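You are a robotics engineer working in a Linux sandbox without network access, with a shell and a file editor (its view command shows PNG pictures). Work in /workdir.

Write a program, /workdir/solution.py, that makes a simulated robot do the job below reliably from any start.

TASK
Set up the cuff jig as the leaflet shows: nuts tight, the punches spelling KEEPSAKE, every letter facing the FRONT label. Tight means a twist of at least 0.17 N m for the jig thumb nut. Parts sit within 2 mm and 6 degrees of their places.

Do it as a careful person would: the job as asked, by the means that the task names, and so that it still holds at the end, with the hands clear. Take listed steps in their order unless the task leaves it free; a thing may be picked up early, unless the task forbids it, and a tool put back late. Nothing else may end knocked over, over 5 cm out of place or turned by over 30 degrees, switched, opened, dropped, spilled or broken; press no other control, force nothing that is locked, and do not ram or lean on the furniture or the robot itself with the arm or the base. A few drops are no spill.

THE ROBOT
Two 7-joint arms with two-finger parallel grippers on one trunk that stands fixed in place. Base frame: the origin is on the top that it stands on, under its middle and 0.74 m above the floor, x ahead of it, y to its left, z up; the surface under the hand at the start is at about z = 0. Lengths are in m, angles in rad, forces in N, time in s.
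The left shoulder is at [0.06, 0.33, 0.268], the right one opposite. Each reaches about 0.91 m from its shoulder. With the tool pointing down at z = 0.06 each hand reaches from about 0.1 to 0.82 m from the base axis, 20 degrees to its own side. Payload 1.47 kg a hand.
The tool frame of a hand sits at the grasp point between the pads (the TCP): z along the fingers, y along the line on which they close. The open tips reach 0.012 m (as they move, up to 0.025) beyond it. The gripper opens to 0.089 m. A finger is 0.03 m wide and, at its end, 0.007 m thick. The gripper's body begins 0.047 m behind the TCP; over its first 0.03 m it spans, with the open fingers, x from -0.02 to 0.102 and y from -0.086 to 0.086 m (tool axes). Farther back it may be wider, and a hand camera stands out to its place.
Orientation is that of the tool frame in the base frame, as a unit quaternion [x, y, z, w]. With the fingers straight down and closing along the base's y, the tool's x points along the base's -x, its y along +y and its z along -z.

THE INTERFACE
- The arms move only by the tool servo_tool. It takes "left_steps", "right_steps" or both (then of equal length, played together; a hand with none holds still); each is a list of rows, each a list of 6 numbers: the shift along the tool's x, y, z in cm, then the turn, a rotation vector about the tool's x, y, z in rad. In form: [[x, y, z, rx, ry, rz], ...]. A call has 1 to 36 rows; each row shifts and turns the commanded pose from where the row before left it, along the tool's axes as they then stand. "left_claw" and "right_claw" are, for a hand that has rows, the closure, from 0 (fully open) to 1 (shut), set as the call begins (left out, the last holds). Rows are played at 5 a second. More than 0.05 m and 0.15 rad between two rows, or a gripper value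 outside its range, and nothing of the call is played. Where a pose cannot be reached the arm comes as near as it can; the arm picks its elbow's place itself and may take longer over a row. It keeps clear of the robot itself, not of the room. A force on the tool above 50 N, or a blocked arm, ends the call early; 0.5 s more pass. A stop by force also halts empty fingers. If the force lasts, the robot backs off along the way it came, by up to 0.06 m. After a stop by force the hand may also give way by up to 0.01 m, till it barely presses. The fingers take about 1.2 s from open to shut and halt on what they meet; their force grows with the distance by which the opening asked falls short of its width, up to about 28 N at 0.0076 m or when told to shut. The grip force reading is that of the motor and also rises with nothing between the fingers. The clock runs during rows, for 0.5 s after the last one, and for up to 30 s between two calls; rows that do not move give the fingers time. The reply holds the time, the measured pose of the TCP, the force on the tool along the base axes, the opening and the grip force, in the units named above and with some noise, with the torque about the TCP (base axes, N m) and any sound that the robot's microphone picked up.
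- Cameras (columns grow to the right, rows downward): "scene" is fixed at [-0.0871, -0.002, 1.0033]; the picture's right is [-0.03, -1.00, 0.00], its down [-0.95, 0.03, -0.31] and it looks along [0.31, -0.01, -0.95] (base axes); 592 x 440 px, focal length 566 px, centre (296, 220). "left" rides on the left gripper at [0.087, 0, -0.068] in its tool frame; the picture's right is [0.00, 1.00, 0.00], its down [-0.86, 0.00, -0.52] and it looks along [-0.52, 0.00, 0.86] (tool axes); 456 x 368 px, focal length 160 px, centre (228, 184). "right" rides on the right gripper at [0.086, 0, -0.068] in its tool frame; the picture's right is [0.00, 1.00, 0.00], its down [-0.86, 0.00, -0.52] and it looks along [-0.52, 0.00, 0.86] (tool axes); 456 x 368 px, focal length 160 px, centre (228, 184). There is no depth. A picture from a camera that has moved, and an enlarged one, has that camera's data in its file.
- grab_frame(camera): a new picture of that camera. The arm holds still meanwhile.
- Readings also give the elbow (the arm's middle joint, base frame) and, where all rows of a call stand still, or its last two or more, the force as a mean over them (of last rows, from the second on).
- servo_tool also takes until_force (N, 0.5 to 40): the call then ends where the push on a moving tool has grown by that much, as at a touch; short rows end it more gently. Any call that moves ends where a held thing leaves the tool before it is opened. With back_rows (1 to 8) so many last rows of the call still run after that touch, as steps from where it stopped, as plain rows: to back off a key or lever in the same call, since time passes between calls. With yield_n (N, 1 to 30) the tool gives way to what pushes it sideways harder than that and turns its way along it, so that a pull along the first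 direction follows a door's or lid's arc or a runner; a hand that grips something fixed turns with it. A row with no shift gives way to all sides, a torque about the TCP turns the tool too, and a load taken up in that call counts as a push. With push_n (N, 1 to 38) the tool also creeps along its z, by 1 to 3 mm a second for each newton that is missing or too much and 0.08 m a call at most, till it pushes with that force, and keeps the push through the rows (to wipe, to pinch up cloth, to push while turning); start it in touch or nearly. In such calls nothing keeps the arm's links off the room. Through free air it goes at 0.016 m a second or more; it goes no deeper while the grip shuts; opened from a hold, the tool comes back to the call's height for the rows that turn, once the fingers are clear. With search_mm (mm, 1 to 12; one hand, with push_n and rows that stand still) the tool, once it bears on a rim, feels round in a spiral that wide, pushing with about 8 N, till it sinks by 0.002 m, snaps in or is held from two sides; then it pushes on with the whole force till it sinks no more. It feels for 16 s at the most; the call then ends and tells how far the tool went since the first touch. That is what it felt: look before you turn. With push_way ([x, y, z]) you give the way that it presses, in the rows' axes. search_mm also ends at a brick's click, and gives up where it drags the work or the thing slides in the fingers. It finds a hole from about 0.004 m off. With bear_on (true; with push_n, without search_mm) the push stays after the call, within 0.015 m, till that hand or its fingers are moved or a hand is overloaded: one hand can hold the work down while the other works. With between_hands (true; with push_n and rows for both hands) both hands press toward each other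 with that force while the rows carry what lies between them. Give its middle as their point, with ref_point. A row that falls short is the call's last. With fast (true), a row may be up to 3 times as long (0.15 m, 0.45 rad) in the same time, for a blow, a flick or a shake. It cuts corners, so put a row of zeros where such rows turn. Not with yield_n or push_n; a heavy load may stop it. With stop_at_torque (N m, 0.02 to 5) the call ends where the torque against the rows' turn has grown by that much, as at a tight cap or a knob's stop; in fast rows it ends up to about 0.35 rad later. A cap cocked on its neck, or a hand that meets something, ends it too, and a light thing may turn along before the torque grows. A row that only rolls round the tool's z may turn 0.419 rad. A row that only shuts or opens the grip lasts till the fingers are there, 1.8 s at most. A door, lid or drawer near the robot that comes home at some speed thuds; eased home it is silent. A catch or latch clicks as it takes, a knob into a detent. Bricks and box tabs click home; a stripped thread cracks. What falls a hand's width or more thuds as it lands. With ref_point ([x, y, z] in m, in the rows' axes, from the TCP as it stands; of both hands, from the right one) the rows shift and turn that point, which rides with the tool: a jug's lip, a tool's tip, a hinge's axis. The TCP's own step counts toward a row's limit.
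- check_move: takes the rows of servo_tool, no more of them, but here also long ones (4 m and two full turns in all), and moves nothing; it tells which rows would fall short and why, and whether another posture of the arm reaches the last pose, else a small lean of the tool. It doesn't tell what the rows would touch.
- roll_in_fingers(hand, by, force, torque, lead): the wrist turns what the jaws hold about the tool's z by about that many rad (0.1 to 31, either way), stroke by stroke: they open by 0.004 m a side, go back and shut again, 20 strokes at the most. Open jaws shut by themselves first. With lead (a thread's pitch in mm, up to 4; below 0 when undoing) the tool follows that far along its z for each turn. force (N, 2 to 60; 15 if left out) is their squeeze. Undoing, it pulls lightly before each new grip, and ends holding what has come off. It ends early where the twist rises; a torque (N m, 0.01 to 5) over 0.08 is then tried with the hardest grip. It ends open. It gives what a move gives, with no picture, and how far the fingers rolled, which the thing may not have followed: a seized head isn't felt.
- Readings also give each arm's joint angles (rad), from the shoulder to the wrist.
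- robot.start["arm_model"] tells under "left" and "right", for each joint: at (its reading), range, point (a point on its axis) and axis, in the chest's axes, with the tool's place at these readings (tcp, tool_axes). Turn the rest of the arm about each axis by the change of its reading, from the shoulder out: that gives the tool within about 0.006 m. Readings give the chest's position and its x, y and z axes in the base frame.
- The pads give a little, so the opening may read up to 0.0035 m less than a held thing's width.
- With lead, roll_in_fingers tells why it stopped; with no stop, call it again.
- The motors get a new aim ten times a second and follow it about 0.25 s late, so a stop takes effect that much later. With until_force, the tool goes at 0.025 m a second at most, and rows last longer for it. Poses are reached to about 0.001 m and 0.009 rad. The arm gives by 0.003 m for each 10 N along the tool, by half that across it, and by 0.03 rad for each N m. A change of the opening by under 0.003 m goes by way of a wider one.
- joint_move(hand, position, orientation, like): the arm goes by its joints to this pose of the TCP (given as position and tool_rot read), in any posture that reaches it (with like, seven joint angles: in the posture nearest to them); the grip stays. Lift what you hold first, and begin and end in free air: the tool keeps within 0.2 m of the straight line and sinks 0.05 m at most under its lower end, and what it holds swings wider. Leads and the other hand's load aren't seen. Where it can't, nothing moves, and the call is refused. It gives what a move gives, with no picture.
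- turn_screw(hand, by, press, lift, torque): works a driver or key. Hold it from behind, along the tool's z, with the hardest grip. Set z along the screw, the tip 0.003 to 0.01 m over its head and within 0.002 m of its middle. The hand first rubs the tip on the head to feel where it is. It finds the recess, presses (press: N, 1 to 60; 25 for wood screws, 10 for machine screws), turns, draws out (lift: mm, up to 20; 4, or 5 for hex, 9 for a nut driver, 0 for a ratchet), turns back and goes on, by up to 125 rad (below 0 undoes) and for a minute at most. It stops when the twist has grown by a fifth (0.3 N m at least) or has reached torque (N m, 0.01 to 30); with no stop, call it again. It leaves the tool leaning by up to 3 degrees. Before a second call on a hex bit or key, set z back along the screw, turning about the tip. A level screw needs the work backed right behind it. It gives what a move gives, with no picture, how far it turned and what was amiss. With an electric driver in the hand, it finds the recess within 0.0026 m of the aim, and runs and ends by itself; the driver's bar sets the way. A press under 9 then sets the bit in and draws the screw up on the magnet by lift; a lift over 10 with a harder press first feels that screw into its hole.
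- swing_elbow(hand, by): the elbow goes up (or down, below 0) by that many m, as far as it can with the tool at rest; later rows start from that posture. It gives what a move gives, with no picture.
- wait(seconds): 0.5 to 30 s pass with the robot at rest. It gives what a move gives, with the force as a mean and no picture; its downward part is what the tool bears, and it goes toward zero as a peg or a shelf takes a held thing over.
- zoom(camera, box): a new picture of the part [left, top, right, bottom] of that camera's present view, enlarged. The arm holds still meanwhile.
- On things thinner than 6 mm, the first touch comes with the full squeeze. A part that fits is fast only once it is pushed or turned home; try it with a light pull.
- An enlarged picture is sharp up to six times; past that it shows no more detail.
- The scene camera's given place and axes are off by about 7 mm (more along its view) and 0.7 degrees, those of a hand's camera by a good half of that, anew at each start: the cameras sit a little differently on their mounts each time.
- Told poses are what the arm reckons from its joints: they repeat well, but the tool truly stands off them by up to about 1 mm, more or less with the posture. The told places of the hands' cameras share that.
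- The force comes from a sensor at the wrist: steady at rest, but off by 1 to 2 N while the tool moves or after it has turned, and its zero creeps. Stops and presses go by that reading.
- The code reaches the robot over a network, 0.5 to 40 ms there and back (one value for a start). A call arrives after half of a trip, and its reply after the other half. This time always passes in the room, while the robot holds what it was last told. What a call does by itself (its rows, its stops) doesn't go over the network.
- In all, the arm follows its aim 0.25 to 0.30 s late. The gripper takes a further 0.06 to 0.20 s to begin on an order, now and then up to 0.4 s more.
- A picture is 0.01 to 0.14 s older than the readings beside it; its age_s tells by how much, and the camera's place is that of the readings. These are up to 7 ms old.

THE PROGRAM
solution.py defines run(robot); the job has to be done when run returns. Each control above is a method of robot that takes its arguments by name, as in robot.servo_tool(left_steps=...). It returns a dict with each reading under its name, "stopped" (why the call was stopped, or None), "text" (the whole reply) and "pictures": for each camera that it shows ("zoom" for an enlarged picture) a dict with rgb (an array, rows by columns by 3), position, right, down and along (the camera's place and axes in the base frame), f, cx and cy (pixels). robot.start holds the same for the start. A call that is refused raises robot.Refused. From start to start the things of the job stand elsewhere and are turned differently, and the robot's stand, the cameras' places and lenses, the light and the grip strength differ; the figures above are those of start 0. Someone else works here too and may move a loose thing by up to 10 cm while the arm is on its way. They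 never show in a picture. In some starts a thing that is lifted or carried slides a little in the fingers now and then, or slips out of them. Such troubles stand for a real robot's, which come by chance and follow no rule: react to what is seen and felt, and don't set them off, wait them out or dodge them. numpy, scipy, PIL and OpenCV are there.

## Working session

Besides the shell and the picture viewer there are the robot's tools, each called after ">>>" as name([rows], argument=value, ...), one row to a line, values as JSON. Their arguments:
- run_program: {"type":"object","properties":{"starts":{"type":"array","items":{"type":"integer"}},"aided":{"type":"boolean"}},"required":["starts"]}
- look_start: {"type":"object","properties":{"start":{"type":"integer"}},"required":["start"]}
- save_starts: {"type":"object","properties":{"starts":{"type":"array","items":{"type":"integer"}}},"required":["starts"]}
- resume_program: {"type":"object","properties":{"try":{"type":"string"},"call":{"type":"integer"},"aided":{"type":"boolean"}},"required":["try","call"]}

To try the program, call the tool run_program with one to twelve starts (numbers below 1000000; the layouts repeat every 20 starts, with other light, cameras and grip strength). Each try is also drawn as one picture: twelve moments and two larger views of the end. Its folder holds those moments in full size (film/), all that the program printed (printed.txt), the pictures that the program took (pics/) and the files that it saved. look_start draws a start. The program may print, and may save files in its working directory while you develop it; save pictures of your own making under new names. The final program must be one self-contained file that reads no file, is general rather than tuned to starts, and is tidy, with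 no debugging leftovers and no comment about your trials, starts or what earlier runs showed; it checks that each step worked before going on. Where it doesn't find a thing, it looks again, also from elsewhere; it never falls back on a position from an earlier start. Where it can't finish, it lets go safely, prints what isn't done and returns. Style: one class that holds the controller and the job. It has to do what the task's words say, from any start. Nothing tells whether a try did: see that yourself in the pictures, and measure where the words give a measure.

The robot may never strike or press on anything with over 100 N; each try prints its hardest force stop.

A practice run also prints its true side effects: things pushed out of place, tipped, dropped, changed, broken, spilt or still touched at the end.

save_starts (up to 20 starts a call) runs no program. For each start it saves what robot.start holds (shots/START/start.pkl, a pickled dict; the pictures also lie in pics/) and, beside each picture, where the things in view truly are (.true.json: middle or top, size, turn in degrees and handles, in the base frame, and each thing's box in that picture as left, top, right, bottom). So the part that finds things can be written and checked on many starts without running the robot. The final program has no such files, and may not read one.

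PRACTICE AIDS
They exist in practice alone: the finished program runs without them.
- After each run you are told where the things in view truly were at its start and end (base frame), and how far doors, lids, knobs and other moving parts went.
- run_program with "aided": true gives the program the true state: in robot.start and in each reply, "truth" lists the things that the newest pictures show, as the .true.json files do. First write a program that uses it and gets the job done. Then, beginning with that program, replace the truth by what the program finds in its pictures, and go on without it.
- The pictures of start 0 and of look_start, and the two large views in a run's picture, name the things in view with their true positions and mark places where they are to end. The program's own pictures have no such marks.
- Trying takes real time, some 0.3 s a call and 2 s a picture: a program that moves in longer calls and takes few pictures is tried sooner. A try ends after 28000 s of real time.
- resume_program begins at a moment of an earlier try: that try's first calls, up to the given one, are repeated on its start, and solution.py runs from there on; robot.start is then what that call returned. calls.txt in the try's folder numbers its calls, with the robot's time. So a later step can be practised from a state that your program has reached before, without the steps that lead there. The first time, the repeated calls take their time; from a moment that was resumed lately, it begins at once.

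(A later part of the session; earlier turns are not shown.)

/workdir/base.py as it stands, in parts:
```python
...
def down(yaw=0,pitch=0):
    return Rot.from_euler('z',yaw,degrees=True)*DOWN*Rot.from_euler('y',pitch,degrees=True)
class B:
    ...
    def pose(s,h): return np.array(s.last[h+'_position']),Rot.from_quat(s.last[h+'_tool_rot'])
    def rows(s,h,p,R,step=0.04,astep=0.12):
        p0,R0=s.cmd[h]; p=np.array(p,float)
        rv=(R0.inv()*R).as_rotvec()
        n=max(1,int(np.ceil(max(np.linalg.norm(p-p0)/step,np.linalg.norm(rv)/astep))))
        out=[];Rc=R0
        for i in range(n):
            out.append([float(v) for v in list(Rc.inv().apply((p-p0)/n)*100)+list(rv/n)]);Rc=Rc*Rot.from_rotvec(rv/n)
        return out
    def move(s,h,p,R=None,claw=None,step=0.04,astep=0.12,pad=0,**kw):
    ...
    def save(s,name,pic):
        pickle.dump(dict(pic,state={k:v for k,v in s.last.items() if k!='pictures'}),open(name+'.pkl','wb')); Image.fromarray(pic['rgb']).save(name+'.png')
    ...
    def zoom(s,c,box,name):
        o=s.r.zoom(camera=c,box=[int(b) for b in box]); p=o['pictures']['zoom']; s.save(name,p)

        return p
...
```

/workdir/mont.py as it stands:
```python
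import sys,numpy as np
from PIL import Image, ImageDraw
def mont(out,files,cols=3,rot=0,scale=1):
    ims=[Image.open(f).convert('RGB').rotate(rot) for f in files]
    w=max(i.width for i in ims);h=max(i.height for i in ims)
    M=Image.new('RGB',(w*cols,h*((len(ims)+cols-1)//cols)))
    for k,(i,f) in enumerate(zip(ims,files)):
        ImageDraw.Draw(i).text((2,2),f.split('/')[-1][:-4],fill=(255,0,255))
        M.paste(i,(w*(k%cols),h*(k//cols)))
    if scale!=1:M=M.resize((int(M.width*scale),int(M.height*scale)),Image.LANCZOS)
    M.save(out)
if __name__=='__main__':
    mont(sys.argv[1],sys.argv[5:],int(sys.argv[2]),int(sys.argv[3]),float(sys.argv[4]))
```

```bash
cd /workdir; cut -c1-420 runs/005_start1/printed.txt | sed 's/ pics \[\]//; s/move right //; s/stop None//; s/dict_keys([^)]*)//' | grep -v '^left_\|^right_\|^chest' | head -85
```

```text
move left t 1.8 p [0.4597 0.2202 0.4999] err [-0.3  0.2 -0.1] [0. 0. 0.] F [-0.3, 0.4, 0.1] T [-0.07, -0.04, 0.01] w 0.0887 0.0 
t 5.3 p [ 0.2996 -0.12    0.2998] err [-0.4  0.  -0.2] [ 0.     0.    -0.003] F [0.3, -0.6, 0.0] T [0.04, 0.03, -0.1] w 0.0309 0.0 
t 7.3 p [ 0.3345 -0.07    0.0701] err [-0.5  0.   0.1] [ 0.001  0.004 -0.003] F [0.3, -0.5, 0.4] T [0.01, 0.08, -0.1] w 0.0309 0.0 
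t 8.2 p [ 0.3353 -0.0704  0.0701] err [ 0.3 -0.4  0.1] [ 0.    -0.006  0.006] F [0.0, -0.3, 0.2] T [-0.01, 0.03, -0.09] w 0.0309 0.1 
t 9.2 p [ 0.3345 -0.0691  0.0701] err [-0.5  0.9  0.1] [ 0.001  0.001 -0.003] F [0.0, -0.2, 0.4] T [-0.02, 0.03, -0.1] w 0.0309 0.0 
t 10.1 p [ 0.3353 -0.0694  0.0402] err [0.3 0.6 0.2] [ 0.001  0.001 -0.003] F [0.5, -0.6, 0.4] T [0.04, 0.11, -0.1] w 0.0309 0.0 
t 11.1 p [ 0.3351 -0.0695  0.04  ] err [0.1 0.5 0. ] [ 0.001  0.001 -0.003] F [0.4, -0.4, 0.3] T [0.01, 0.1, -0.1] w 0.0309 0.2 
t 12.8 p [ 0.3351 -0.0695  0.04  ] err [0.1 0.5 0. ] [ 0.001  0.001 -0.003] F [0.3, -0.3, 0.7] T [-0.01, 0.05, -0.09] w 0.016 28.6 
t 14.2 p [ 0.3346 -0.0696  0.11  ] err [-0.4  0.4  0. ] [-0.004 -0.001 -0.003] F [0.4, -0.4, 0.2] T [-0.01, 0.09, -0.11] w 0.016 27.9 
t 16.1 p [ 0.1997 -0.0695  0.1099] err [-0.3  0.5 -0.1] [-0.004 -0.001 -0.003] F [0.5, -0.7, 0.0] T [0.04, 0.12, -0.1] w 0.016 27.9 
t 17.2 p [ 0.1995 -0.0701  0.066 ] err [-0.5 -0.1  0. ] [-0.004 -0.001 -0.003] F [-0.1, -0.7, -0.2] T [0.04, 0.02, -0.1] w 0.016 28.4 
t 18.2 p [ 0.1996 -0.0699  0.0662] err [-0.4  0.1  0.2] [-0.004 -0.001 -0.003] F [-0.2, -0.5, -0.1] T [0.01, 0.0, -0.09] w 0.016 28.2 
t 19.1 p [ 0.2009 -0.0695  0.0658] err [ 0.9  0.5 -0.2] [0.007 0.004 0.007] F [0.0, -0.6, 0.3] T [0.04, 0.03, -0.1] w 0.016 28.0 
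t 21.3 p [ 0.2004 -0.0698  0.0573] err [0. 0. 0.] [0. 0. 0.] F [-0.4, 0.1, 0.2] T [-0.04, 0.0, -0.02] w 0.016 28.1 stop stopped in row 6 (right hand): the force on the tool changed by as much as was asked; the commanded pose now lies on the row's line, as far along as the tool got
t 22.8 p [ 0.2005 -0.0698  0.0573] err [0.1 0.  0. ] [0. 0. 0.] F [-0.1, -0.1, -0.5] T [0.02, -0.02, 0.0] w 0.0269 0.1 
t 23.8 p [ 0.1996 -0.0695  0.1298] err [-0.4  0.5 -0.2] [ 0.003 -0.003 -0.001] F [0.0, 0.6, -0.4] T [-0.1, 0.01, 0.0] w 0.0449 0.0 
 [{'name': 'copper cuff blank', 'centre': [0.2, -0.071, 0.036], 'size': [0.15, 0.016, 0.002], 'yaw': -90.0, 'tilt': 0, 'foot_top_z': [0.035, 0.037]}]
t 26.1 p [ 0.3899 -0.2509  0.1302] err [-0.1 -0.9  0.2] [ 0.004 -0.001 -0.001] F [0.3, 0.4, -0.9] T [-0.07, 0.05, 0.0] w 0.0449 0.1 
t 27.5 p [ 0.3898 -0.2505  0.0434] err [-0.2 -0.5  0.4] [ 0.001 -0.001 -0.003] F [-0.2, 0.2, 0.0] T [-0.05, -0.03, 0.0] w 0.0449 0.1 
t 28.4 p [ 0.3902 -0.2495  0.0434] err [0.2 0.5 0.4] [ 0.001 -0.001 -0.003] F [-0.4, 0.0, -0.2] T [-0.01, -0.05, 0.0] w 0.0449 0.1 
t 29.4 p [ 0.3896 -0.2506  0.0419] err [-0.4 -0.6 -1.1] [0.003 0.    0.007] F [-0.3, 0.3, -0.3] T [-0.04, -0.04, 0.01] w 0.0449 0.0 
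t 31.1 p [ 0.3894 -0.2506  0.0419] err [-0.6 -0.6 -1.1] [0.003 0.    0.007] F [-0.3, -0.8, 0.7] T [-0.24, -0.06, -0.04] w 0.0258 27.8 
t 33.0 p [ 0.3901 -0.2498  0.1197] err [ 0.1  0.2 -0.3] [ 0.001 -0.001  0.007] F [-0.1, 0.0, -0.7] T [0.0, -0.02, 0.0] w 0.0 10.2 
t 33.8 p [ 0.3893 -0.2499  0.1192] err [0. 0. 0.] [0. 0. 0.] F [-0.1, 0.5, -0.2] T [-0.1, -0.01, 0.01] w 0.0 17.6 stop stopped in row 1 (right hand): the held thing left the tool; the commanded pose is now the measured one
t 35.9 p [ 0.2003 -0.0703  0.1082] err [ 0.3 -0.3  0.2] [-0.     0.003 -0.003] F [0.0, 0.1, 0.3] T [-0.02, 0.01, -0.01] w 0.0 17.2 
t 36.8 p [ 0.2006 -0.0693  0.1082] err [0.6 0.7 0.2] [ 0.    -0.003 -0.003] F [0.3, 0.3, 0.1] T [-0.05, 0.05, 0.01] w 0.0 17.4 
t 37.8 p [ 0.2003 -0.0703  0.1079] err [ 0.3 -0.3 -0.1] [-0.001  0.001  0.007] F [0.1, -0.1, -0.1] T [0.0, 0.03, 0.0] w 0.0 17.5 
t 41.9 p [ 0.2    -0.0701  0.0612] err [ 0.  -0.1  1.2] [-0.     0.003  0.007] F [-1.5, -1.6, 5.7] T [-0.02, -0.04, -0.01] w 0.0 22.0 
t 43.0 p [ 0.1995 -0.0705  0.0609] err [-0.5 -0.4 -0.3] [-0.     0.003  0.007] F [-0.1, 0.2, 0.1] T [0.0, -0.03, 0.0] w 0.0439 0.1 
t 44.0 p [ 0.1995 -0.0706  0.1298] err [-0.5 -0.6 -0.2] [0.003 0.    0.007] F [0.0, 0.1, -0.1] T [-0.03, -0.01, -0.01] w 0.0439 0.1 
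 [{'name': 'blue guide bar', 'centre': [0.38, -0.247, 0.026], 'size': [0.212, 0.026, 0.02], 'yaw': -87.0, 'tilt': 0, 'foot_top_z': [0.016, 0.036]}]
t 45.9 p [ 0.2345 -0.2399  0.1298] err [-0.5  0.1 -0.2] [0.004 0.001 0.007] F [0.2, 0.1, 0.2] T [0.0, 0.01, 0.0] w 0.0394 0.0 
t 48.5 p [ 0.2354 -0.2404  0.0363] err [ 0.4 -0.4 -0.7] [-0.001  0.004  0.007] F [-0.7, 0.0, -0.6] T [0.01, -0.12, 0.01] w 0.0394 0.0 
t 49.5 p [ 0.2356 -0.2394  0.0375] err [0.6 0.6 0.5] [-0.001 -0.007 -0.003] F [-0.4, 0.1, 0.0] T [-0.01, -0.06, 0.01] w 0.0401 0.0 
t 50.4 p [ 0.2345 -0.2403  0.0377] err [-0.5 -0.3  0.7] [-0.     0.003 -0.003] F [-0.2, 0.1, -0.1] T [-0.01, -0.04, 0.0] w 0.0401 0.1 
t 52.2 p [ 0.2345 -0.2403  0.0377] err [-0.5 -0.3  0.7] [-0.001  0.001 -0.003] F [0.1, 0.1, 0.0] T [-0.01, -0.02, 0.0] w 0.0228 27.7 
t 53.7 p [ 0.2345 -0.241   0.1252] err [-0.5 -1.   0.2] [-0.001  0.001 -0.003] F [-0.2, 0.3, -0.6] T [-0.04, -0.04, 0.01] w 0.0228 28.1 
t 57.1 p [0.1996 0.0218 0.1258] err [-0.4 -0.2  0.8] [ 0.001  0.001 -0.003] F [0.0, 0.1, -0.4] T [0.0, -0.02, 0.01] w 0.0228 27.2 
t 58.0 p [0.1995 0.021  0.1109] err [-0.5 -1.   0.9] [ 0.003  0.    -0.003] F [0.2, 0.1, -0.5] T [-0.02, 0.03, 0.0] w 0.0228 27.7 
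t 59.0 p [0.1998 0.0223 0.11  ] err [-0.2  0.3  0. ] [ 0.001  0.001 -0.003] F [-0.3, -0.1, -0.6] T [0.02, -0.05, 0.0] w 0.0228 27.9 
t 59.9 p [0.1998 0.0222 0.1098] err [-0.2  0.2 -0.2] [0.001 0.001 0.007] F [-0.3, -0.2, -0.3] T [0.04, -0.04, 0.01] w 0.0228 28.0 
t 62.4 p [0.2003 0.0219 0.0975] err [0. 0. 0.] [0. 0. 0.] F [0.0, 1.0, -0.5] T [-0.04, 0.0, 0.01] w 0.0228 27.9 stop stopped in row 9 (right hand): the force on the tool changed by as much as was asked; the commanded pose now lies on the row's line, as far along as the tool got
 [{'name': 'jig thumb nut', 'centre': [0.2, 0.022, 0.075], 'size': [0.024, 0.023, 0.014], 'yaw': -89.0, 'tilt': 0, 'foot_top_z': [0.068, 0.082]}, {'name': 'jig thumb nut', 'centre': [0.235, -0.305, 0.015], 'size': [0.024, 0.023, 0.014], 'yaw': -90.0, 'tilt': 0, 'foot_top_z': [0.008, 0.022]}]
roll right t 124.4 p [0.1996 0.0227 0.0941] err [-0.7  0.8 -3.4] [ 2.000e-03  1.900e-02 -2.981e+00] F [0.5, -0.2, -0.3] T [0.03, 0.07, -0.01] w 0.0354 0.1 
t: 124.4
fingers rolled: 18.675
strokes: 7
 [{'name': 'jig thumb nut', 'centre': [0.2, 0.022, 0.072], 'size': [0.024, 0.023, 0.014], 'yaw': -80.0, 'tilt': 0, 'foot_top_z': [0.065, 0.079]}, {'name': 'jig thumb nut', 'centre': [0.235, -0.305, 0.015], 'size': [0.024, 0.023, 0.014], 'yaw': -90.0, 'tilt': 0, 'foot_top_z': [0.008, 0.022]}]
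roll right t 184.6 p [0.1994 0.0211 0.0913] err [-0.9 -0.8 -6.2] [-0.018 -0.     3.126] F [-0.4, 0.2, -0.4] T [-0.03, -0.07, 0.0] w 0.0354 0.0 
t: 184.6
fingers rolled: 15.882
strokes: 6
 [{'name': 'jig thumb nut', 'centre': [0.199, 0.022, 0.069], 'size': [0.024, 0.023, 0.014], 'yaw': 90.0, 'tilt': 0, 'foot_top_z': [0.062, 0.076]}, {'name': 'jig thumb nut', 'centre': [0.235, -0.305, 0.015], 'size': [0.024, 0.023, 0.014], 'yaw': -90.0, 'tilt': 0, 'foot_top_z': [0.008, 0.022]}]
roll right t 218.2 p [0.1995 0.0219 0.0888] err [-0.8  0.  -8.7] [ 0.009 -0.008 -1.248] F [0.0, 0.1, -0.2] T [-0.05, 0.0, -0.04] w 0.0347 0.0 stop the twist at the wrist rose to the torque asked for
t: 218.2
fingers rolled: 2.443
strokes: 4
stopped: the twist at the wrist rose to the torque asked for
 [{'name': 'jig thumb nut', 'centre': [0.199, 0.022, 0.069], 'size': [0.024, 0.023, 0.014], 'yaw': -88.0, 'tilt': 0, 'foot_top_z': [0.062, 0.076]}, {'name': 'jig thumb nut', 'centre': [0.235, -0.305, 0.015], 'size': [0.024, 0.023, 0.014], 'yaw': -90.0, 'tilt': 0, 'foot_top_z': [0.008, 0.022]}]
t 219.3 p [0.1995 0.0219 0.0887] err [ 0.   0.  -0.1] [0. 0. 0.] F [-0.1, 0.1, -0.1] T [-0.04, -0.02, -0.04] w 0.0401 0.1 
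t 220.3 p [0.1989 0.0217 0.1306] err [-1.1 -0.3  0.6] [ 0.002 -0.002  0.   ] F [-0.2, 0.2, -0.5] T [-0.05, -0.04, -0.05] w 0.0401 0.0 
t 223.0 p [0.1991 0.0222 0.1306] err [-0.9  0.2  0.6] [-0.004  0.001 -0.   ] F [-0.3, -0.2, -0.4] T [0.03, -0.04, 0.0] w 0.0401 0.0 
t 226.4 p [ 0.2351 -0.3049  0.1318] err [0.1 0.1 1.8] [-0.004  0.001 -0.003] F [-0.2, 0.4, -0.4] T [-0.07, -0.04, 0.0] w 0.0401 0.0 
t 228.6 p [ 0.2389 -0.3051  0.0433] err [ 3.9 -0.1  6.3] [-0.001 -0.016 -0.003] F [5.5, 2.1, 11.2] T [-0.03, -0.47, 0.06] w 0.0415 4.3 
t 230.4 p [ 0.2311 -0.3048  0.0326] err [-3.9  0.2 -4.4] [0.001 0.013 0.001] F [-0.5, 0.2, 2.7] T [-0.01, -0.06, 0.03] w 0.0401 0.0 
t 231.3 p [ 0.2344 -0.3054  0.0358] err [-0.6 -0.4 -1.2] [-0.     0.003  0.001] F [-0.4, 0.0, -0.4] T [-0.01, -0.07, 0.01] w 0.0401 0.1 
t 233.3 p [ 0.2344 -0.3055  0.0359] err [-0.6 -0.5 -1.1] [-0.     0.003  0.001] F [0.2, 0.2, 0.3] T [-0.07, -0.06, 0.01] w 0.0139 27.4 
t 234.8 p [ 0.234  -0.3043  0.1243] err [-1.   0.7 -0.7] [-0.     0.003  0.001] F [-0.1, 0.5, -1.2] T [-0.07, -0.02, 0.0] w 0.0139 28.1 
t 237.0 p [ 0.1991 -0.161   0.1239] err [-0.9  1.  -1.1] [-0.     0.003  0.001] F [0.4, 0.2, 0.0] T [-0.05, 0.03, 0.03] w 0.0139 27.7 
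t 237.9 p [ 0.1989 -0.1618  0.1084] err [-1.1  0.2 -1.6] [-0.     0.003  0.001] F [-0.3, 0.6, -0.6] T [-0.09, -0.05, 0.0] w 0.0139 27.8 
t 238.8 p [ 0.1997 -0.1621  0.1106] err [-0.3 -0.1  0.6] [-0.     0.003  0.001] F [-0.4, 0.6, -1.2] T [-0.09, -0.08, 0.01] w 0.0139 27.8 
t 239.8 p [ 0.2004 -0.1616  0.1106] err [0.4 0.4 0.6] [-0.001 -0.004 -0.006] F [0.2, 0.5, -0.9] T [-0.08, 0.02, 0.01] w 0.0139 27.9 
t 241.7 p [ 0.2007 -0.1617  0.1029] err [0. 0. 0.] [0. 0. 0.] F [-0.1, -0.2, 1.3] T [0.05, 0.02, 0.0] w 0.0139 28.1 stop stopped in row 6 (right hand): the force on the tool changed by as much as was asked; the commanded pose now lies on the row's line, as far along as the tool got
 [{'name': 'jig thumb nut', 'centre': [0.199, 0.022, 0.069], 'size': [0.024, 0.023, 0.014], 'yaw': -88.0, 'tilt': 0, 'foot_top_z': [0.062, 0.076]}, {'name': 'jig thumb nut', 'centre': [0.2, -0.165, 0.086], 'size': [0.024, 0.023, 0.014], 'yaw': -90.0, 'tilt': 90, 'foot_top_z': [0.075, 0.098]}]
roll right t 262.6 p [ 0.2008 -0.1612  0.0994] err [ 0.1  0.5 -3.5] [ 0.004 -0.001 -0.699] F [0.1, -0.2, 0.1] T [0.02, 0.02, -0.04] w 0.0 22.9 stop the grip shut on nothing
t: 262.6
fingers rolled: 3.84
strokes: 2
stopped: the grip shut on nothing
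 [{'name': 'jig thumb nut', 'centre': [0.199, 0.022, 0.069], 'size': [0.024, 0.023, 0.014], 'yaw': -88.0, 'tilt': 0, 'foot_top_z': [0.062, 0.076]}, {'name': 'jig thumb nut', 'centre': [0.264, -0.165, 0.015], 'size': [0.024, 0.023, 0.014], 'yaw': -12.0, 'tilt': 180, 'foot_top_z': [0.008, 0.022]}]
t 264.2 p [ 0.2008 -0.1612  0.0994] err [0. 0. 0.] [0. 0. 0.] F [0.0, 0.1, 0.3] T [-0.02, 0.01, -0.03] w 0.0401 0.0 
t 265.0 p [ 0.2001 -0.1624  0.1307] err [ 0.1 -0.4  0.7] [ 0.001 -0.002  0.   ] F [-0.4, -0.2, 0.5] T [0.01, -0.07, -0.04] w 0.0401 0.1 
t 266.7 p [ 0.1998 -0.1624  0.1302] err [-0.2 -0.4  0.2] [ 0.001 -0.001  0.003] F [0.0, -0.1, 0.3] T [0.01, -0.01, -0.01] w 0.0401 0.1 
t 270.3 p [ 0.1995 -0.0702  0.1598] err [-0.5 -0.2 -0.2] [-0.002 -0.002 -0.004] F [-0.2, -0.2, 0.5] T [0.01, -0.02, -0.04] w 0.0269 0.0 
t 273.6 p [ 0.1995 -0.0702  0.1595] err [-0.5 -0.2 -0.5] [-0.001  0.001 -0.   ] F [-0.4, -0.1, 0.9] T [0.02, -0.05, 0.0] w 0.0269 0.1 
```

```bash
cd /workdir && cut -c1-420 runs/005_start1/printed.txt | sed 's/ pics \[\]//; s/move right //; s/stop None//; s/dict_keys([^)]*)//' | grep -v '^left_\|^right_\|^chest' | sed -n '86,112p' | cut -c1-150; grep -c hardest runs/005_start1/printed.txt; R=runs/005_start1; python3 mont.py v/a.png 4 0 0.8 $R/bl{,_z0,_z1}.png $R/bl2_z{0,1}.png $R/nut-0.24_z0.png $R/nutb-0.24_z0.png $R/nut-0.305_z0.png
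```

```text
t 275.4 p [0.2594 0.154  0.1495] err [-0.6  0.  -0.5] [-0.001  0.004 -0.   ] F [-0.1, 0.1, 0.2] T [0.0, -0.02, -0.01] w 0.0248 0.1 
t 276.5 p [0.2591 0.1532 0.0825] err [-0.9 -0.8 -0.5] [ 0.001  0.004 -0.   ] F [0.1, -0.2, 0.6] T [0.03, 0.01, -0.01] w 0.0248 0.0 
t 277.5 p [0.2603 0.1541 0.0829] err [ 0.3  0.1 -0.1] [ 0.    -0.006 -0.   ] F [0.1, 0.2, 0.5] T [-0.03, 0.01, -0.01] w 0.0248 0.0 
t 278.8 p [0.2603 0.1549 0.0835] err [0.3 0.9 0.5] [ 0.    -0.006 -0.   ] F [0.0, 0.4, 0.9] T [-0.06, 0.03, 0.0] w 0.0099 28.0 
t 280.7 p [0.2609 0.1545 0.1808] err [0. 0. 0.] [0. 0. 0.] F [0.4, 0.0, 1.1] T [0.03, 0.06, -0.01] w 0.0 22.6 stop stopped in row 6 (right hand): the 
t 282.7 p [ 0.1995 -0.0304  0.1892] err [-0.5 -0.4 -0.8] [ 0.003  0.    -0.003] F [-0.2, -0.1, 0.0] T [0.0, -0.03, 0.0] w 0.0 23.1 
t 283.8 p [ 0.1996 -0.0306  0.1376] err [-0.4 -0.6 -0.4] [ 0.003 -0.003 -0.   ] F [0.1, 0.1, 0.7] T [-0.02, 0.03, -0.01] w 0.0 22.5 
t 284.9 p [ 0.1999 -0.0295  0.1382] err [-0.1  0.5  0.2] [-0.     0.003  0.001] F [0.2, 0.3, 0.4] T [-0.04, 0.04, -0.01] w 0.0 22.5 
t 287.5 p [ 0.2002 -0.0295  0.103 ] err [0.2 0.5 0. ] [-0.001  0.001 -0.   ] F [-0.1, -0.1, 0.4] T [0.02, -0.02, 0.0] w 0.0 23.0 
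t 288.8 p [ 0.2002 -0.0295  0.103 ] err [0. 0. 0.] [-0.001  0.001 -0.   ] F [-0.1, 0.1, 0.3] T [-0.01, -0.01, 0.01] w 0.0248 0.0 
t 289.8 p [ 0.1999 -0.0301  0.1504] err [-0.1 -0.1  0.4] [-0.     0.003 -0.   ] F [-0.4, 0.1, 0.6] T [-0.01, -0.05, -0.01] w 0.0248 0.1 
t 291.7 p [0.1999 0.188  0.1497] err [-0.1  0.  -0.3] [-0.001  0.001 -0.   ] F [-0.7, -0.1, 0.5] T [0.03, -0.09, 0.0] w 0.0248 0.1 
t 292.8 p [0.1999 0.1881 0.0832] err [-0.1  0.1  0.2] [-0.001  0.001 -0.   ] F [-0.5, -0.2, 0.0] T [0.03, -0.06, 0.01] w 0.0248 0.1 
t 293.8 p [0.1999 0.188  0.0832] err [-0.1  0.   0.2] [-0.001  0.001 -0.   ] F [-0.6, -0.2, 0.0] T [0.03, -0.08, 0.0] w 0.0248 0.1 
t 295.3 p [0.1999 0.1881 0.0832] err [-0.1  0.1  0.2] [-0.001  0.001 -0.   ] F [-0.3, 0.1, 0.0] T [-0.01, -0.09, 0.0] w 0.0099 28.1 
t 297.1 p [0.2    0.1879 0.1895] err [ 0.  -0.1 -0.5] [-0.001  0.001  0.001] F [0.0, 0.1, 0.2] T [-0.02, 0.01, 0.0] w 0.0099 27.8 
t 299.2 p [ 0.2    -0.0445  0.189 ] err [ 0.  -0.5 -1. ] [-0.     0.003 -0.   ] F [-0.1, 0.1, -0.3] T [-0.03, 0.0, -0.01] w 0.0099 27.5 
t 300.3 p [ 0.2002 -0.0435  0.1371] err [ 0.2  0.5 -0.9] [-0.001  0.001 -0.   ] F [0.0, -0.4, -0.3] T [0.06, 0.01, 0.0] w 0.0099 28.2 
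t 301.3 p [ 0.1996 -0.0447  0.1382] err [-0.4 -0.7  0.2] [-0.001  0.001 -0.   ] F [0.4, -0.1, -0.2] T [0.0, 0.06, -0.01] w 0.0099 28.2 
t 303.8 p [ 0.2    -0.0439  0.1079] err [0. 0. 0.] [0. 0. 0.] F [-0.5, 0.1, 0.4] T [-0.03, -0.09, 0.01] w 0.0099 28.3 stop stopped in row 9 (right han
t 305.2 p [ 0.1999 -0.0439  0.1079] err [-0.1  0.   0. ] [0. 0. 0.] F [-0.6, 0.0, 0.0] T [0.01, -0.09, 0.01] w 0.0248 0.0 
t 306.1 p [ 0.1997 -0.0447  0.15  ] err [-0.3 -0.7  0. ] [ 0.003 -0.003 -0.   ] F [-0.2, 0.2, -0.3] T [-0.03, -0.03, 0.02] w 0.0252 0.0 
t 308.3 p [0.26   0.0855 0.1502] err [ 0.  -0.5  0.2] [ 0.001 -0.001 -0.   ] F [-0.6, 0.2, 0.2] T [-0.03, -0.09, 0.01] w 0.0252 0.1 
t 309.4 p [0.2592 0.0849 0.0837] err [-0.8 -1.1  0.7] [0.    0.    0.001] F [-0.2, -0.1, 0.2] T [0.04, -0.04, 0.01] w 0.0248 0.1 
t 310.5 p [0.2604 0.0856 0.0825] err [ 0.4 -0.4 -0.5] [0.    0.    0.001] F [-0.5, 0.0, -0.3] T [-0.01, -0.07, 0.0] w 0.0252 0.0 
t 312.1 p [0.2606 0.0856 0.0824] err [ 0.6 -0.4 -0.6] [0.    0.    0.001] F [-0.6, 0.2, -0.4] T [-0.02, -0.09, 0.0] w 0.0099 27.9 
t 314.6 p [0.2608 0.0865 0.189 ] err [ 0.8  0.5 -1. ] [ 0. -0. -0.] F [-0.4, -0.1, -0.4] T [0.02, -0.04, 0.0] w 0.0099 28.4 
0
```

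View /workdir/v/a.png

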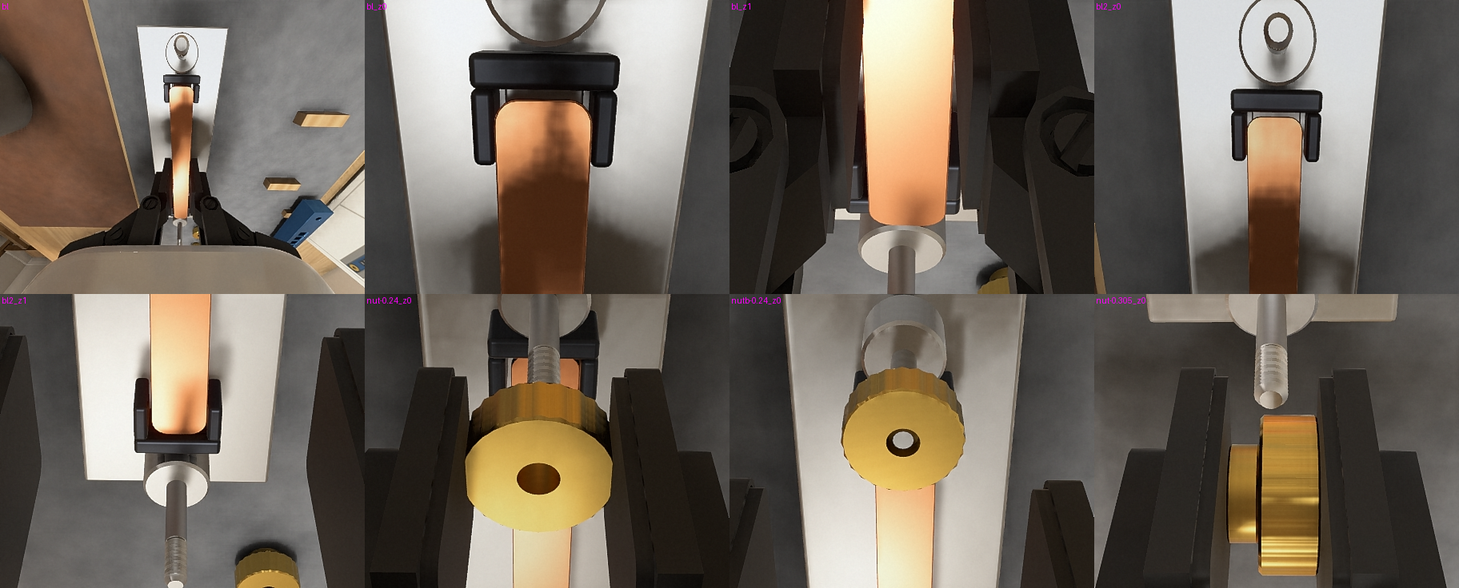

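```bash
cd /workdir && R=runs/005_start1; python3 mont.py v/a.png 4 0 0.8 $R/pu0{,_z0}.png $R/pu3{,_z0}.png; grep -n "left the tool" $R/printed.txt | cut -c1-60; grep -n "w 0.0 " $R/printed.txt | cut -c1-30 | tr '\n' ' '; ls $R/film
```

```text
24:move right t 33.8 p [ 0.3893 -0.2499  0.1192] err [0. 0. 
153:move right t 280.7 p [0.2609 0.1545 0.1808] err [0. 0. 0
23:move right t 33.0 p [ 0.390 24:move right t 33.8 p [ 0.389 25:move right t 35.9 p [ 0.200 26:move right t 36.8 p [ 0.200 27:move right t 37.8 p [ 0.200 28:move right t 41.9 p [ 0.2   122:roll right t 262.6 p [ 0.2 153:move right t 280.7 p [0.26 154:move right t 282.7 p [ 0.1 155:move right t 283.8 p [ 0.1 156:move right t 284.9 p [ 0.1 157:move right t 287.5 p [ 0.2 00_0s.png
01_11s.png
02_21s.png
03_42s.png
04_54s.png
05_124s.png
06_218s.png
07_263s.png
08_292s.png
09_342s.png
10_381s.png
11_405s.png
```

View /workdir/v/a.png

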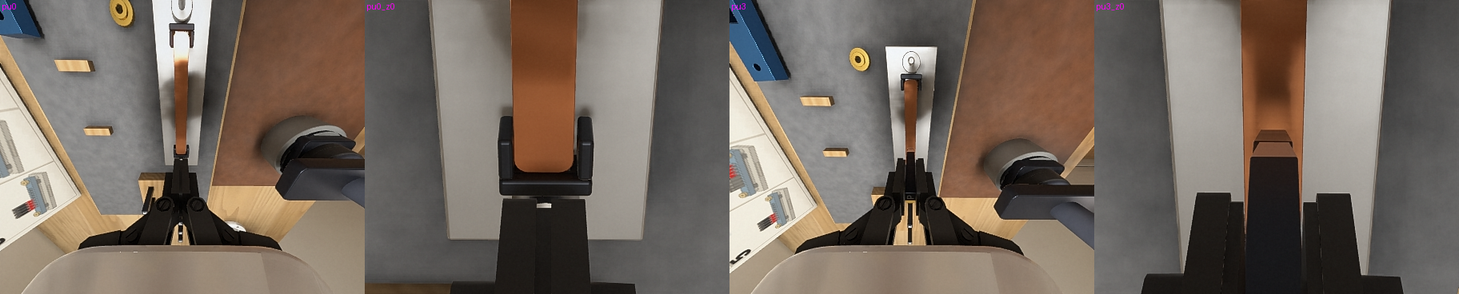

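```bash
cd /workdir && R=runs/005_start1; python3 -c "
from PIL import Image
ims=[Image.open('$R/film/'+f) for f in ['07_263s.png','08_292s.png','09_342s.png']]
print(ims[0].size)
a=[i.crop((190,170,330,290)).resize((420,360),Image.LANCZOS) for i in ims]+[Image.open('$R/pu0.png').crop((160,200,230,260)).resize((420,360),Image.LANCZOS)]
M=Image.new('RGB',(1680,360))
for k,i in enumerate(a):M.paste(i,(420*k,0))
M.save('v/a.png')"; sed -n '176,215p' $R/printed.txt | cut -c12-150 | grep -v 'w 0.025\|w 0.0248' | head -20
```

```text
(640, 400)
t 316.5 p [ 0.2002 -0.057   0.189 ] err [ 0.2  1.  -1. ] [ 0. -0. -0.] F [-0.4, 0.2, -0.7] T [-0.02, -0.05, 0.0] w 0.0099 27.7 stop None pi
t 317.6 p [ 0.2    -0.0577  0.137 ] err [ 0.   0.3 -1. ] [0.    0.    0.001] F [-0.5, 0.0, -0.8] T [-0.01, -0.08, 0.0] w 0.0099 27.5 stop N
t 318.6 p [ 0.2    -0.0577  0.1381] err [0.  0.3 0.1] [0.    0.    0.001] F [-0.3, -0.2, -0.7] T [0.03, -0.04, 0.01] w 0.0099 28.1 stop Non
t 321.1 p [ 0.2005 -0.0571  0.1072] err [0. 0. 0.] [0. 0. 0.] F [-0.3, -0.2, 0.9] T [0.0, -0.04, -0.01] w 0.0099 27.8 stop stopped in row 9
t 328.6 p [0.1995 0.1199 0.0829] err [-0.5 -0.1 -0.1] [-0.001  0.001  0.003] F [0.1, 0.0, 0.1] T [0.01, -0.03, 0.0] w 0.0099 27.9 stop None
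t 330.4 p [0.1992 0.1196 0.1906] err [-0.8 -0.4  0.6] [-0.001  0.001  0.003] F [0.1, 0.0, -0.7] T [0.0, 0.02, 0.0] w 0.0099 28.4 stop None 
t 332.3 p [ 0.2001 -0.0723  0.1898] err [ 0.1 -0.3 -0.2] [-0.001  0.001  0.003] F [0.1, 0.1, -0.1] T [-0.03, 0.02, -0.01] w 0.0099 27.8 sto
t 333.5 p [ 0.2001 -0.0721  0.1381] err [ 0.1 -0.1  0.1] [-0.001  0.001  0.003] F [-0.4, 0.5, -0.2] T [-0.08, -0.05, -0.01] w 0.0099 27.7 s
t 334.4 p [ 0.2002 -0.0719  0.1384] err [0.2 0.1 0.4] [-0.001  0.001  0.003] F [-0.4, 0.2, -0.1] T [-0.03, -0.05, -0.01] w 0.0099 27.9 stop
t 337.2 p [ 0.2003 -0.0719  0.1078] err [0. 0. 0.] [0. 0. 0.] F [-0.4, -0.5, 0.7] T [0.01, -0.01, 0.0] w 0.0099 28.3 stop stopped in row 9 
t 346.7 p [0.2606 0.188  0.0824] err [ 0.6  0.  -0.6] [-0.004 -0.001  0.001] F [1.2, -0.7, 0.4] T [0.0, -0.03, -0.01] w 0.0099 27.7 stop No
t 348.4 p [0.2591 0.1876 0.1895] err [-0.9 -0.4 -0.5] [-0.003 -0.     0.001] F [0.4, 0.2, -1.1] T [-0.04, 0.06, 0.0] w 0.0099 28.5 stop Non
t 351.0 p [ 0.2005 -0.0866  0.1891] err [ 0.5 -0.6 -0.9] [-0.001  0.001  0.003] F [0.1, 0.3, -1.2] T [-0.04, 0.01, 0.01] w 0.0099 27.4 stop
t 352.1 p [ 0.2002 -0.0866  0.137 ] err [ 0.2 -0.6 -1. ] [-0.003 -0.     0.003] F [0.1, -0.2, -1.0] T [0.03, 0.02, 0.0] w 0.0099 27.3 stop 
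t 353.1 p [ 0.2006 -0.0854  0.1389] err [0.6 0.6 0.9] [-0.003 -0.     0.003] F [-0.2, -0.4, -0.9] T [0.06, -0.02, 0.0] w 0.0099 28.1 stop N
t 355.7 p [ 0.2006 -0.0852  0.1069] err [0. 0. 0.] [0. 0. 0.] F [-0.1, 0.1, -0.4] T [0.02, 0.02, 0.01] w 0.0099 28.1 stop stopped in row 9 
t 363.4 p [0.2003 0.1541 0.0827] err [ 0.3  0.1 -0.3] [ 0.003  0.    -0.003] F [0.2, 0.1, 0.0] T [-0.02, 0.03, 0.0] w 0.0099 27.7 stop None
t 365.1 p [0.1999 0.1539 0.1891] err [-0.1 -0.1 -0.9] [ 0.    -0.    -0.003] F [0.3, 0.1, -0.6] T [-0.03, 0.05, 0.01] w 0.0099 28.3 stop No
t 367.5 p [ 0.1995 -0.1002  0.1896] err [-0.5 -0.2 -0.4] [ 0.001 -0.001 -0.003] F [0.4, 0.0, -0.6] T [0.0, 0.05, 0.01] w 0.0099 27.4 stop N
t 368.6 p [ 0.1994 -0.0998  0.1376] err [-0.6  0.2 -0.4] [ 0.    -0.    -0.003] F [0.3, -0.1, -0.9] T [0.0, 0.02, 0.01] w 0.0099 27.9 stop 
```

View /workdir/v/a.png

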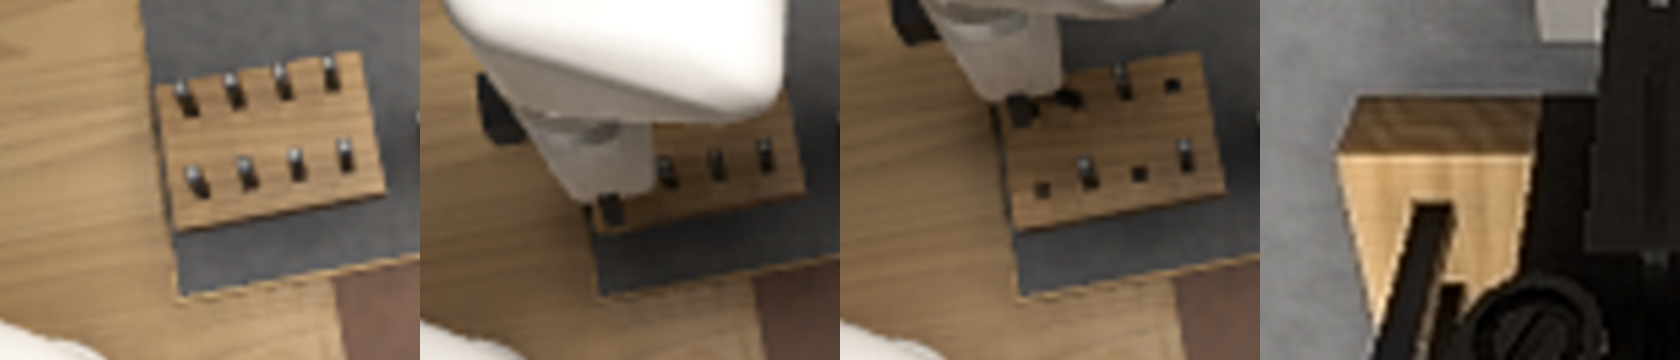

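```bash
cd /workdir && cat base.py > solution.py; cat >> solution.py <<'EOF'
CAM=np.array([0.0865,0,-0.0675]); AL=np.array([-0.517,0,0.856]);H='right'
def zm(b,name,c,z):
    w=228/z;h=184/z;c=np.clip(c,[w,h],[456-w,368-h])
    o=b.r.zoom(camera=H,box=[int(round(v)) for v in(c[0]-w,c[1]-h,c[0]+w,c[1]+h)]);p=o['pictures']['zoom']
    pickle.dump(dict(p,truth=o.get('truth'),state={k:v for k,v in b.last.items() if k!='pictures'}),open(name+'.pkl','wb'));return o.get('truth')
def pix(b,P):
    p,R=b.pose(H);q=R.inv().apply(np.array(P)-p)-CAM;z=q@AL
    return np.array([228+159.6*q[1]/z,184+159.6*(q@[-.856,0,-.517])/z])
def view(b,T,dist,yaw,pitch):
    R=down(yaw,pitch);b.move(H,np.array(T)-R.apply(AL)*dist-R.apply(CAM),R,pad=1,astep=.145,step=.048)
def inspect(b,name,P,size):
    R=down(-90,15);P=np.array([P[0],P[1],.025])
    for k,(dx,dy) in enumerate([(0,.115),(.11,-.06),(-.11,-.06)]):
        p=P+[dx,dy,.25]-R.apply(CAM);p[0]=np.clip(p[0],.16,b.J[0]+.22)
        v=p[:2]-[.06,-.33];p[:2]=[.06,-.33]+v*max(1,.21/np.linalg.norm(v))
        b.move(H,p,R,pad=1,claw=0,astep=.145,step=.048);zm(b,f'{name}_{k}',pix(b,P),min(6,368/159.6*.28/size))
def pick(b,P,yaw,w,to,pitch=0):
    R=down(yaw);P=np.array(P)
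    b.move(H,[P[0],P[1],.17],R,claw=1-w/.089);b.move(H,P+[0,0,.03],pad=1);b.move(H,P,step=.008);b.move(H,P,claw=1)
    b.move(H,[P[0],P[1],max(to[2],.12 if P[2]<.06 else .17)],step=.025);b.move(H,[to[0],to[1],b.cmd[H][0][2]],down(yaw,pitch));b.move(H,to,pad=1)
    print('CARRIED',P,b.last['right_gripper_width'],b.last['stopped'])
    b.move(H,to,claw=.5,pad=2);print([l for l in b.last['text'].split('\n') if 'sound' in l or 'heard' in l]);b.move(H,[to[0],to[1],.17])
def run(robot):
    b=B(robot);T=robot.start['truth'];g=lambda n:[t for t in T if t['name']==n]
    b.J=J=np.array(g('cuff jig')[0]['centre']);rs=np.random.RandomState(int(robot.start['left_position'][0]*1e4))
    p=b.pose('left')[0]
    b.move('left',[p[0],p[1],.42]);print(b.last['left_elbow'],robot.start['left_elbow'])
    b.move('left',[0.46,0.25,0.70],down(0,-70));print(b.last['left_elbow'],b.last['left_joint angles'])
    b.move(H,[.33,-.12,.36],down(0,20),pad=1);zm(b,'over',[228,130],1.4);zm(b,'overfull',[228,184],1)
    for yaw in(0,-90,-180,-270):
        view(b,J,.2,yaw,0);zm(b,f'cal{-yaw}',[228,180],2.2)
    view(b,J,.25,-180,0)
    view(b,J+[.03,.216,.03],.22,-180,20);zm(b,'rack',pix(b,J+[.03,.216,.03]),3.2)
    bar=g('blue guide bar')[0];nuts=g('jig thumb nut');bl=g('copper cuff blank')[0]
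    inspect(b,'a_blank',bl['centre'],.2);inspect(b,'a_bar',bar['centre'],.27);inspect(b,'a_nut',nuts[1]['centre'],.12)
    for yaw,pitch in((-90,0),(-180,0),(-120,20),(30,0)):
        t=time.time();o=robot.check_move(right_steps=b.rows(H,np.array(nuts[1]['centre'])+[0,0,.02],down(yaw,pitch),1,1));print('CHECK',yaw,time.time()-t,{k:v for k,v in o.items() if k!='truth'})
    pick(b,np.array(bl['centre'])+[0,0,.019],-90,.032,J+[rs.uniform(0,.13),rs.uniform(-.02,.02),.07],rs.uniform(-10,10))
    pick(b,np.array(nuts[0]['centre'])+[0,0,.022],-90,.04,J+[rs.uniform(.02,.08),rs.uniform(-.17,-.1),.06],rs.uniform(20,45))
    for t,to in zip(g('cuff punch'),([.06,.23],[.03,.2],[.02,.13],[0.01,.04])):
        pick(b,np.array(t['centre'])+[0,0,.036],-90,.025,J+[to[0],to[1],.125],rs.uniform(-4,4))
    b.move(H,[J[0]+.1,J[1],.30],down(-90,20),pad=1,claw=0);T=zm(b,'over2',[228,130],1.2)
    inspect(b,'b_rack',J+[.03,.21,0],.22);inspect(b,'b_mid',J+[.02,.08,0],.22)
    if g('copper cuff blank'):inspect(b,'b_blank',g('copper cuff blank')[0]['centre'],.2)
    if g('jig thumb nut'):inspect(b,'b_nut',g('jig thumb nut')[0]['centre'],.12)
    print(' '*3000)
EOF
```

```text
(no output)
```

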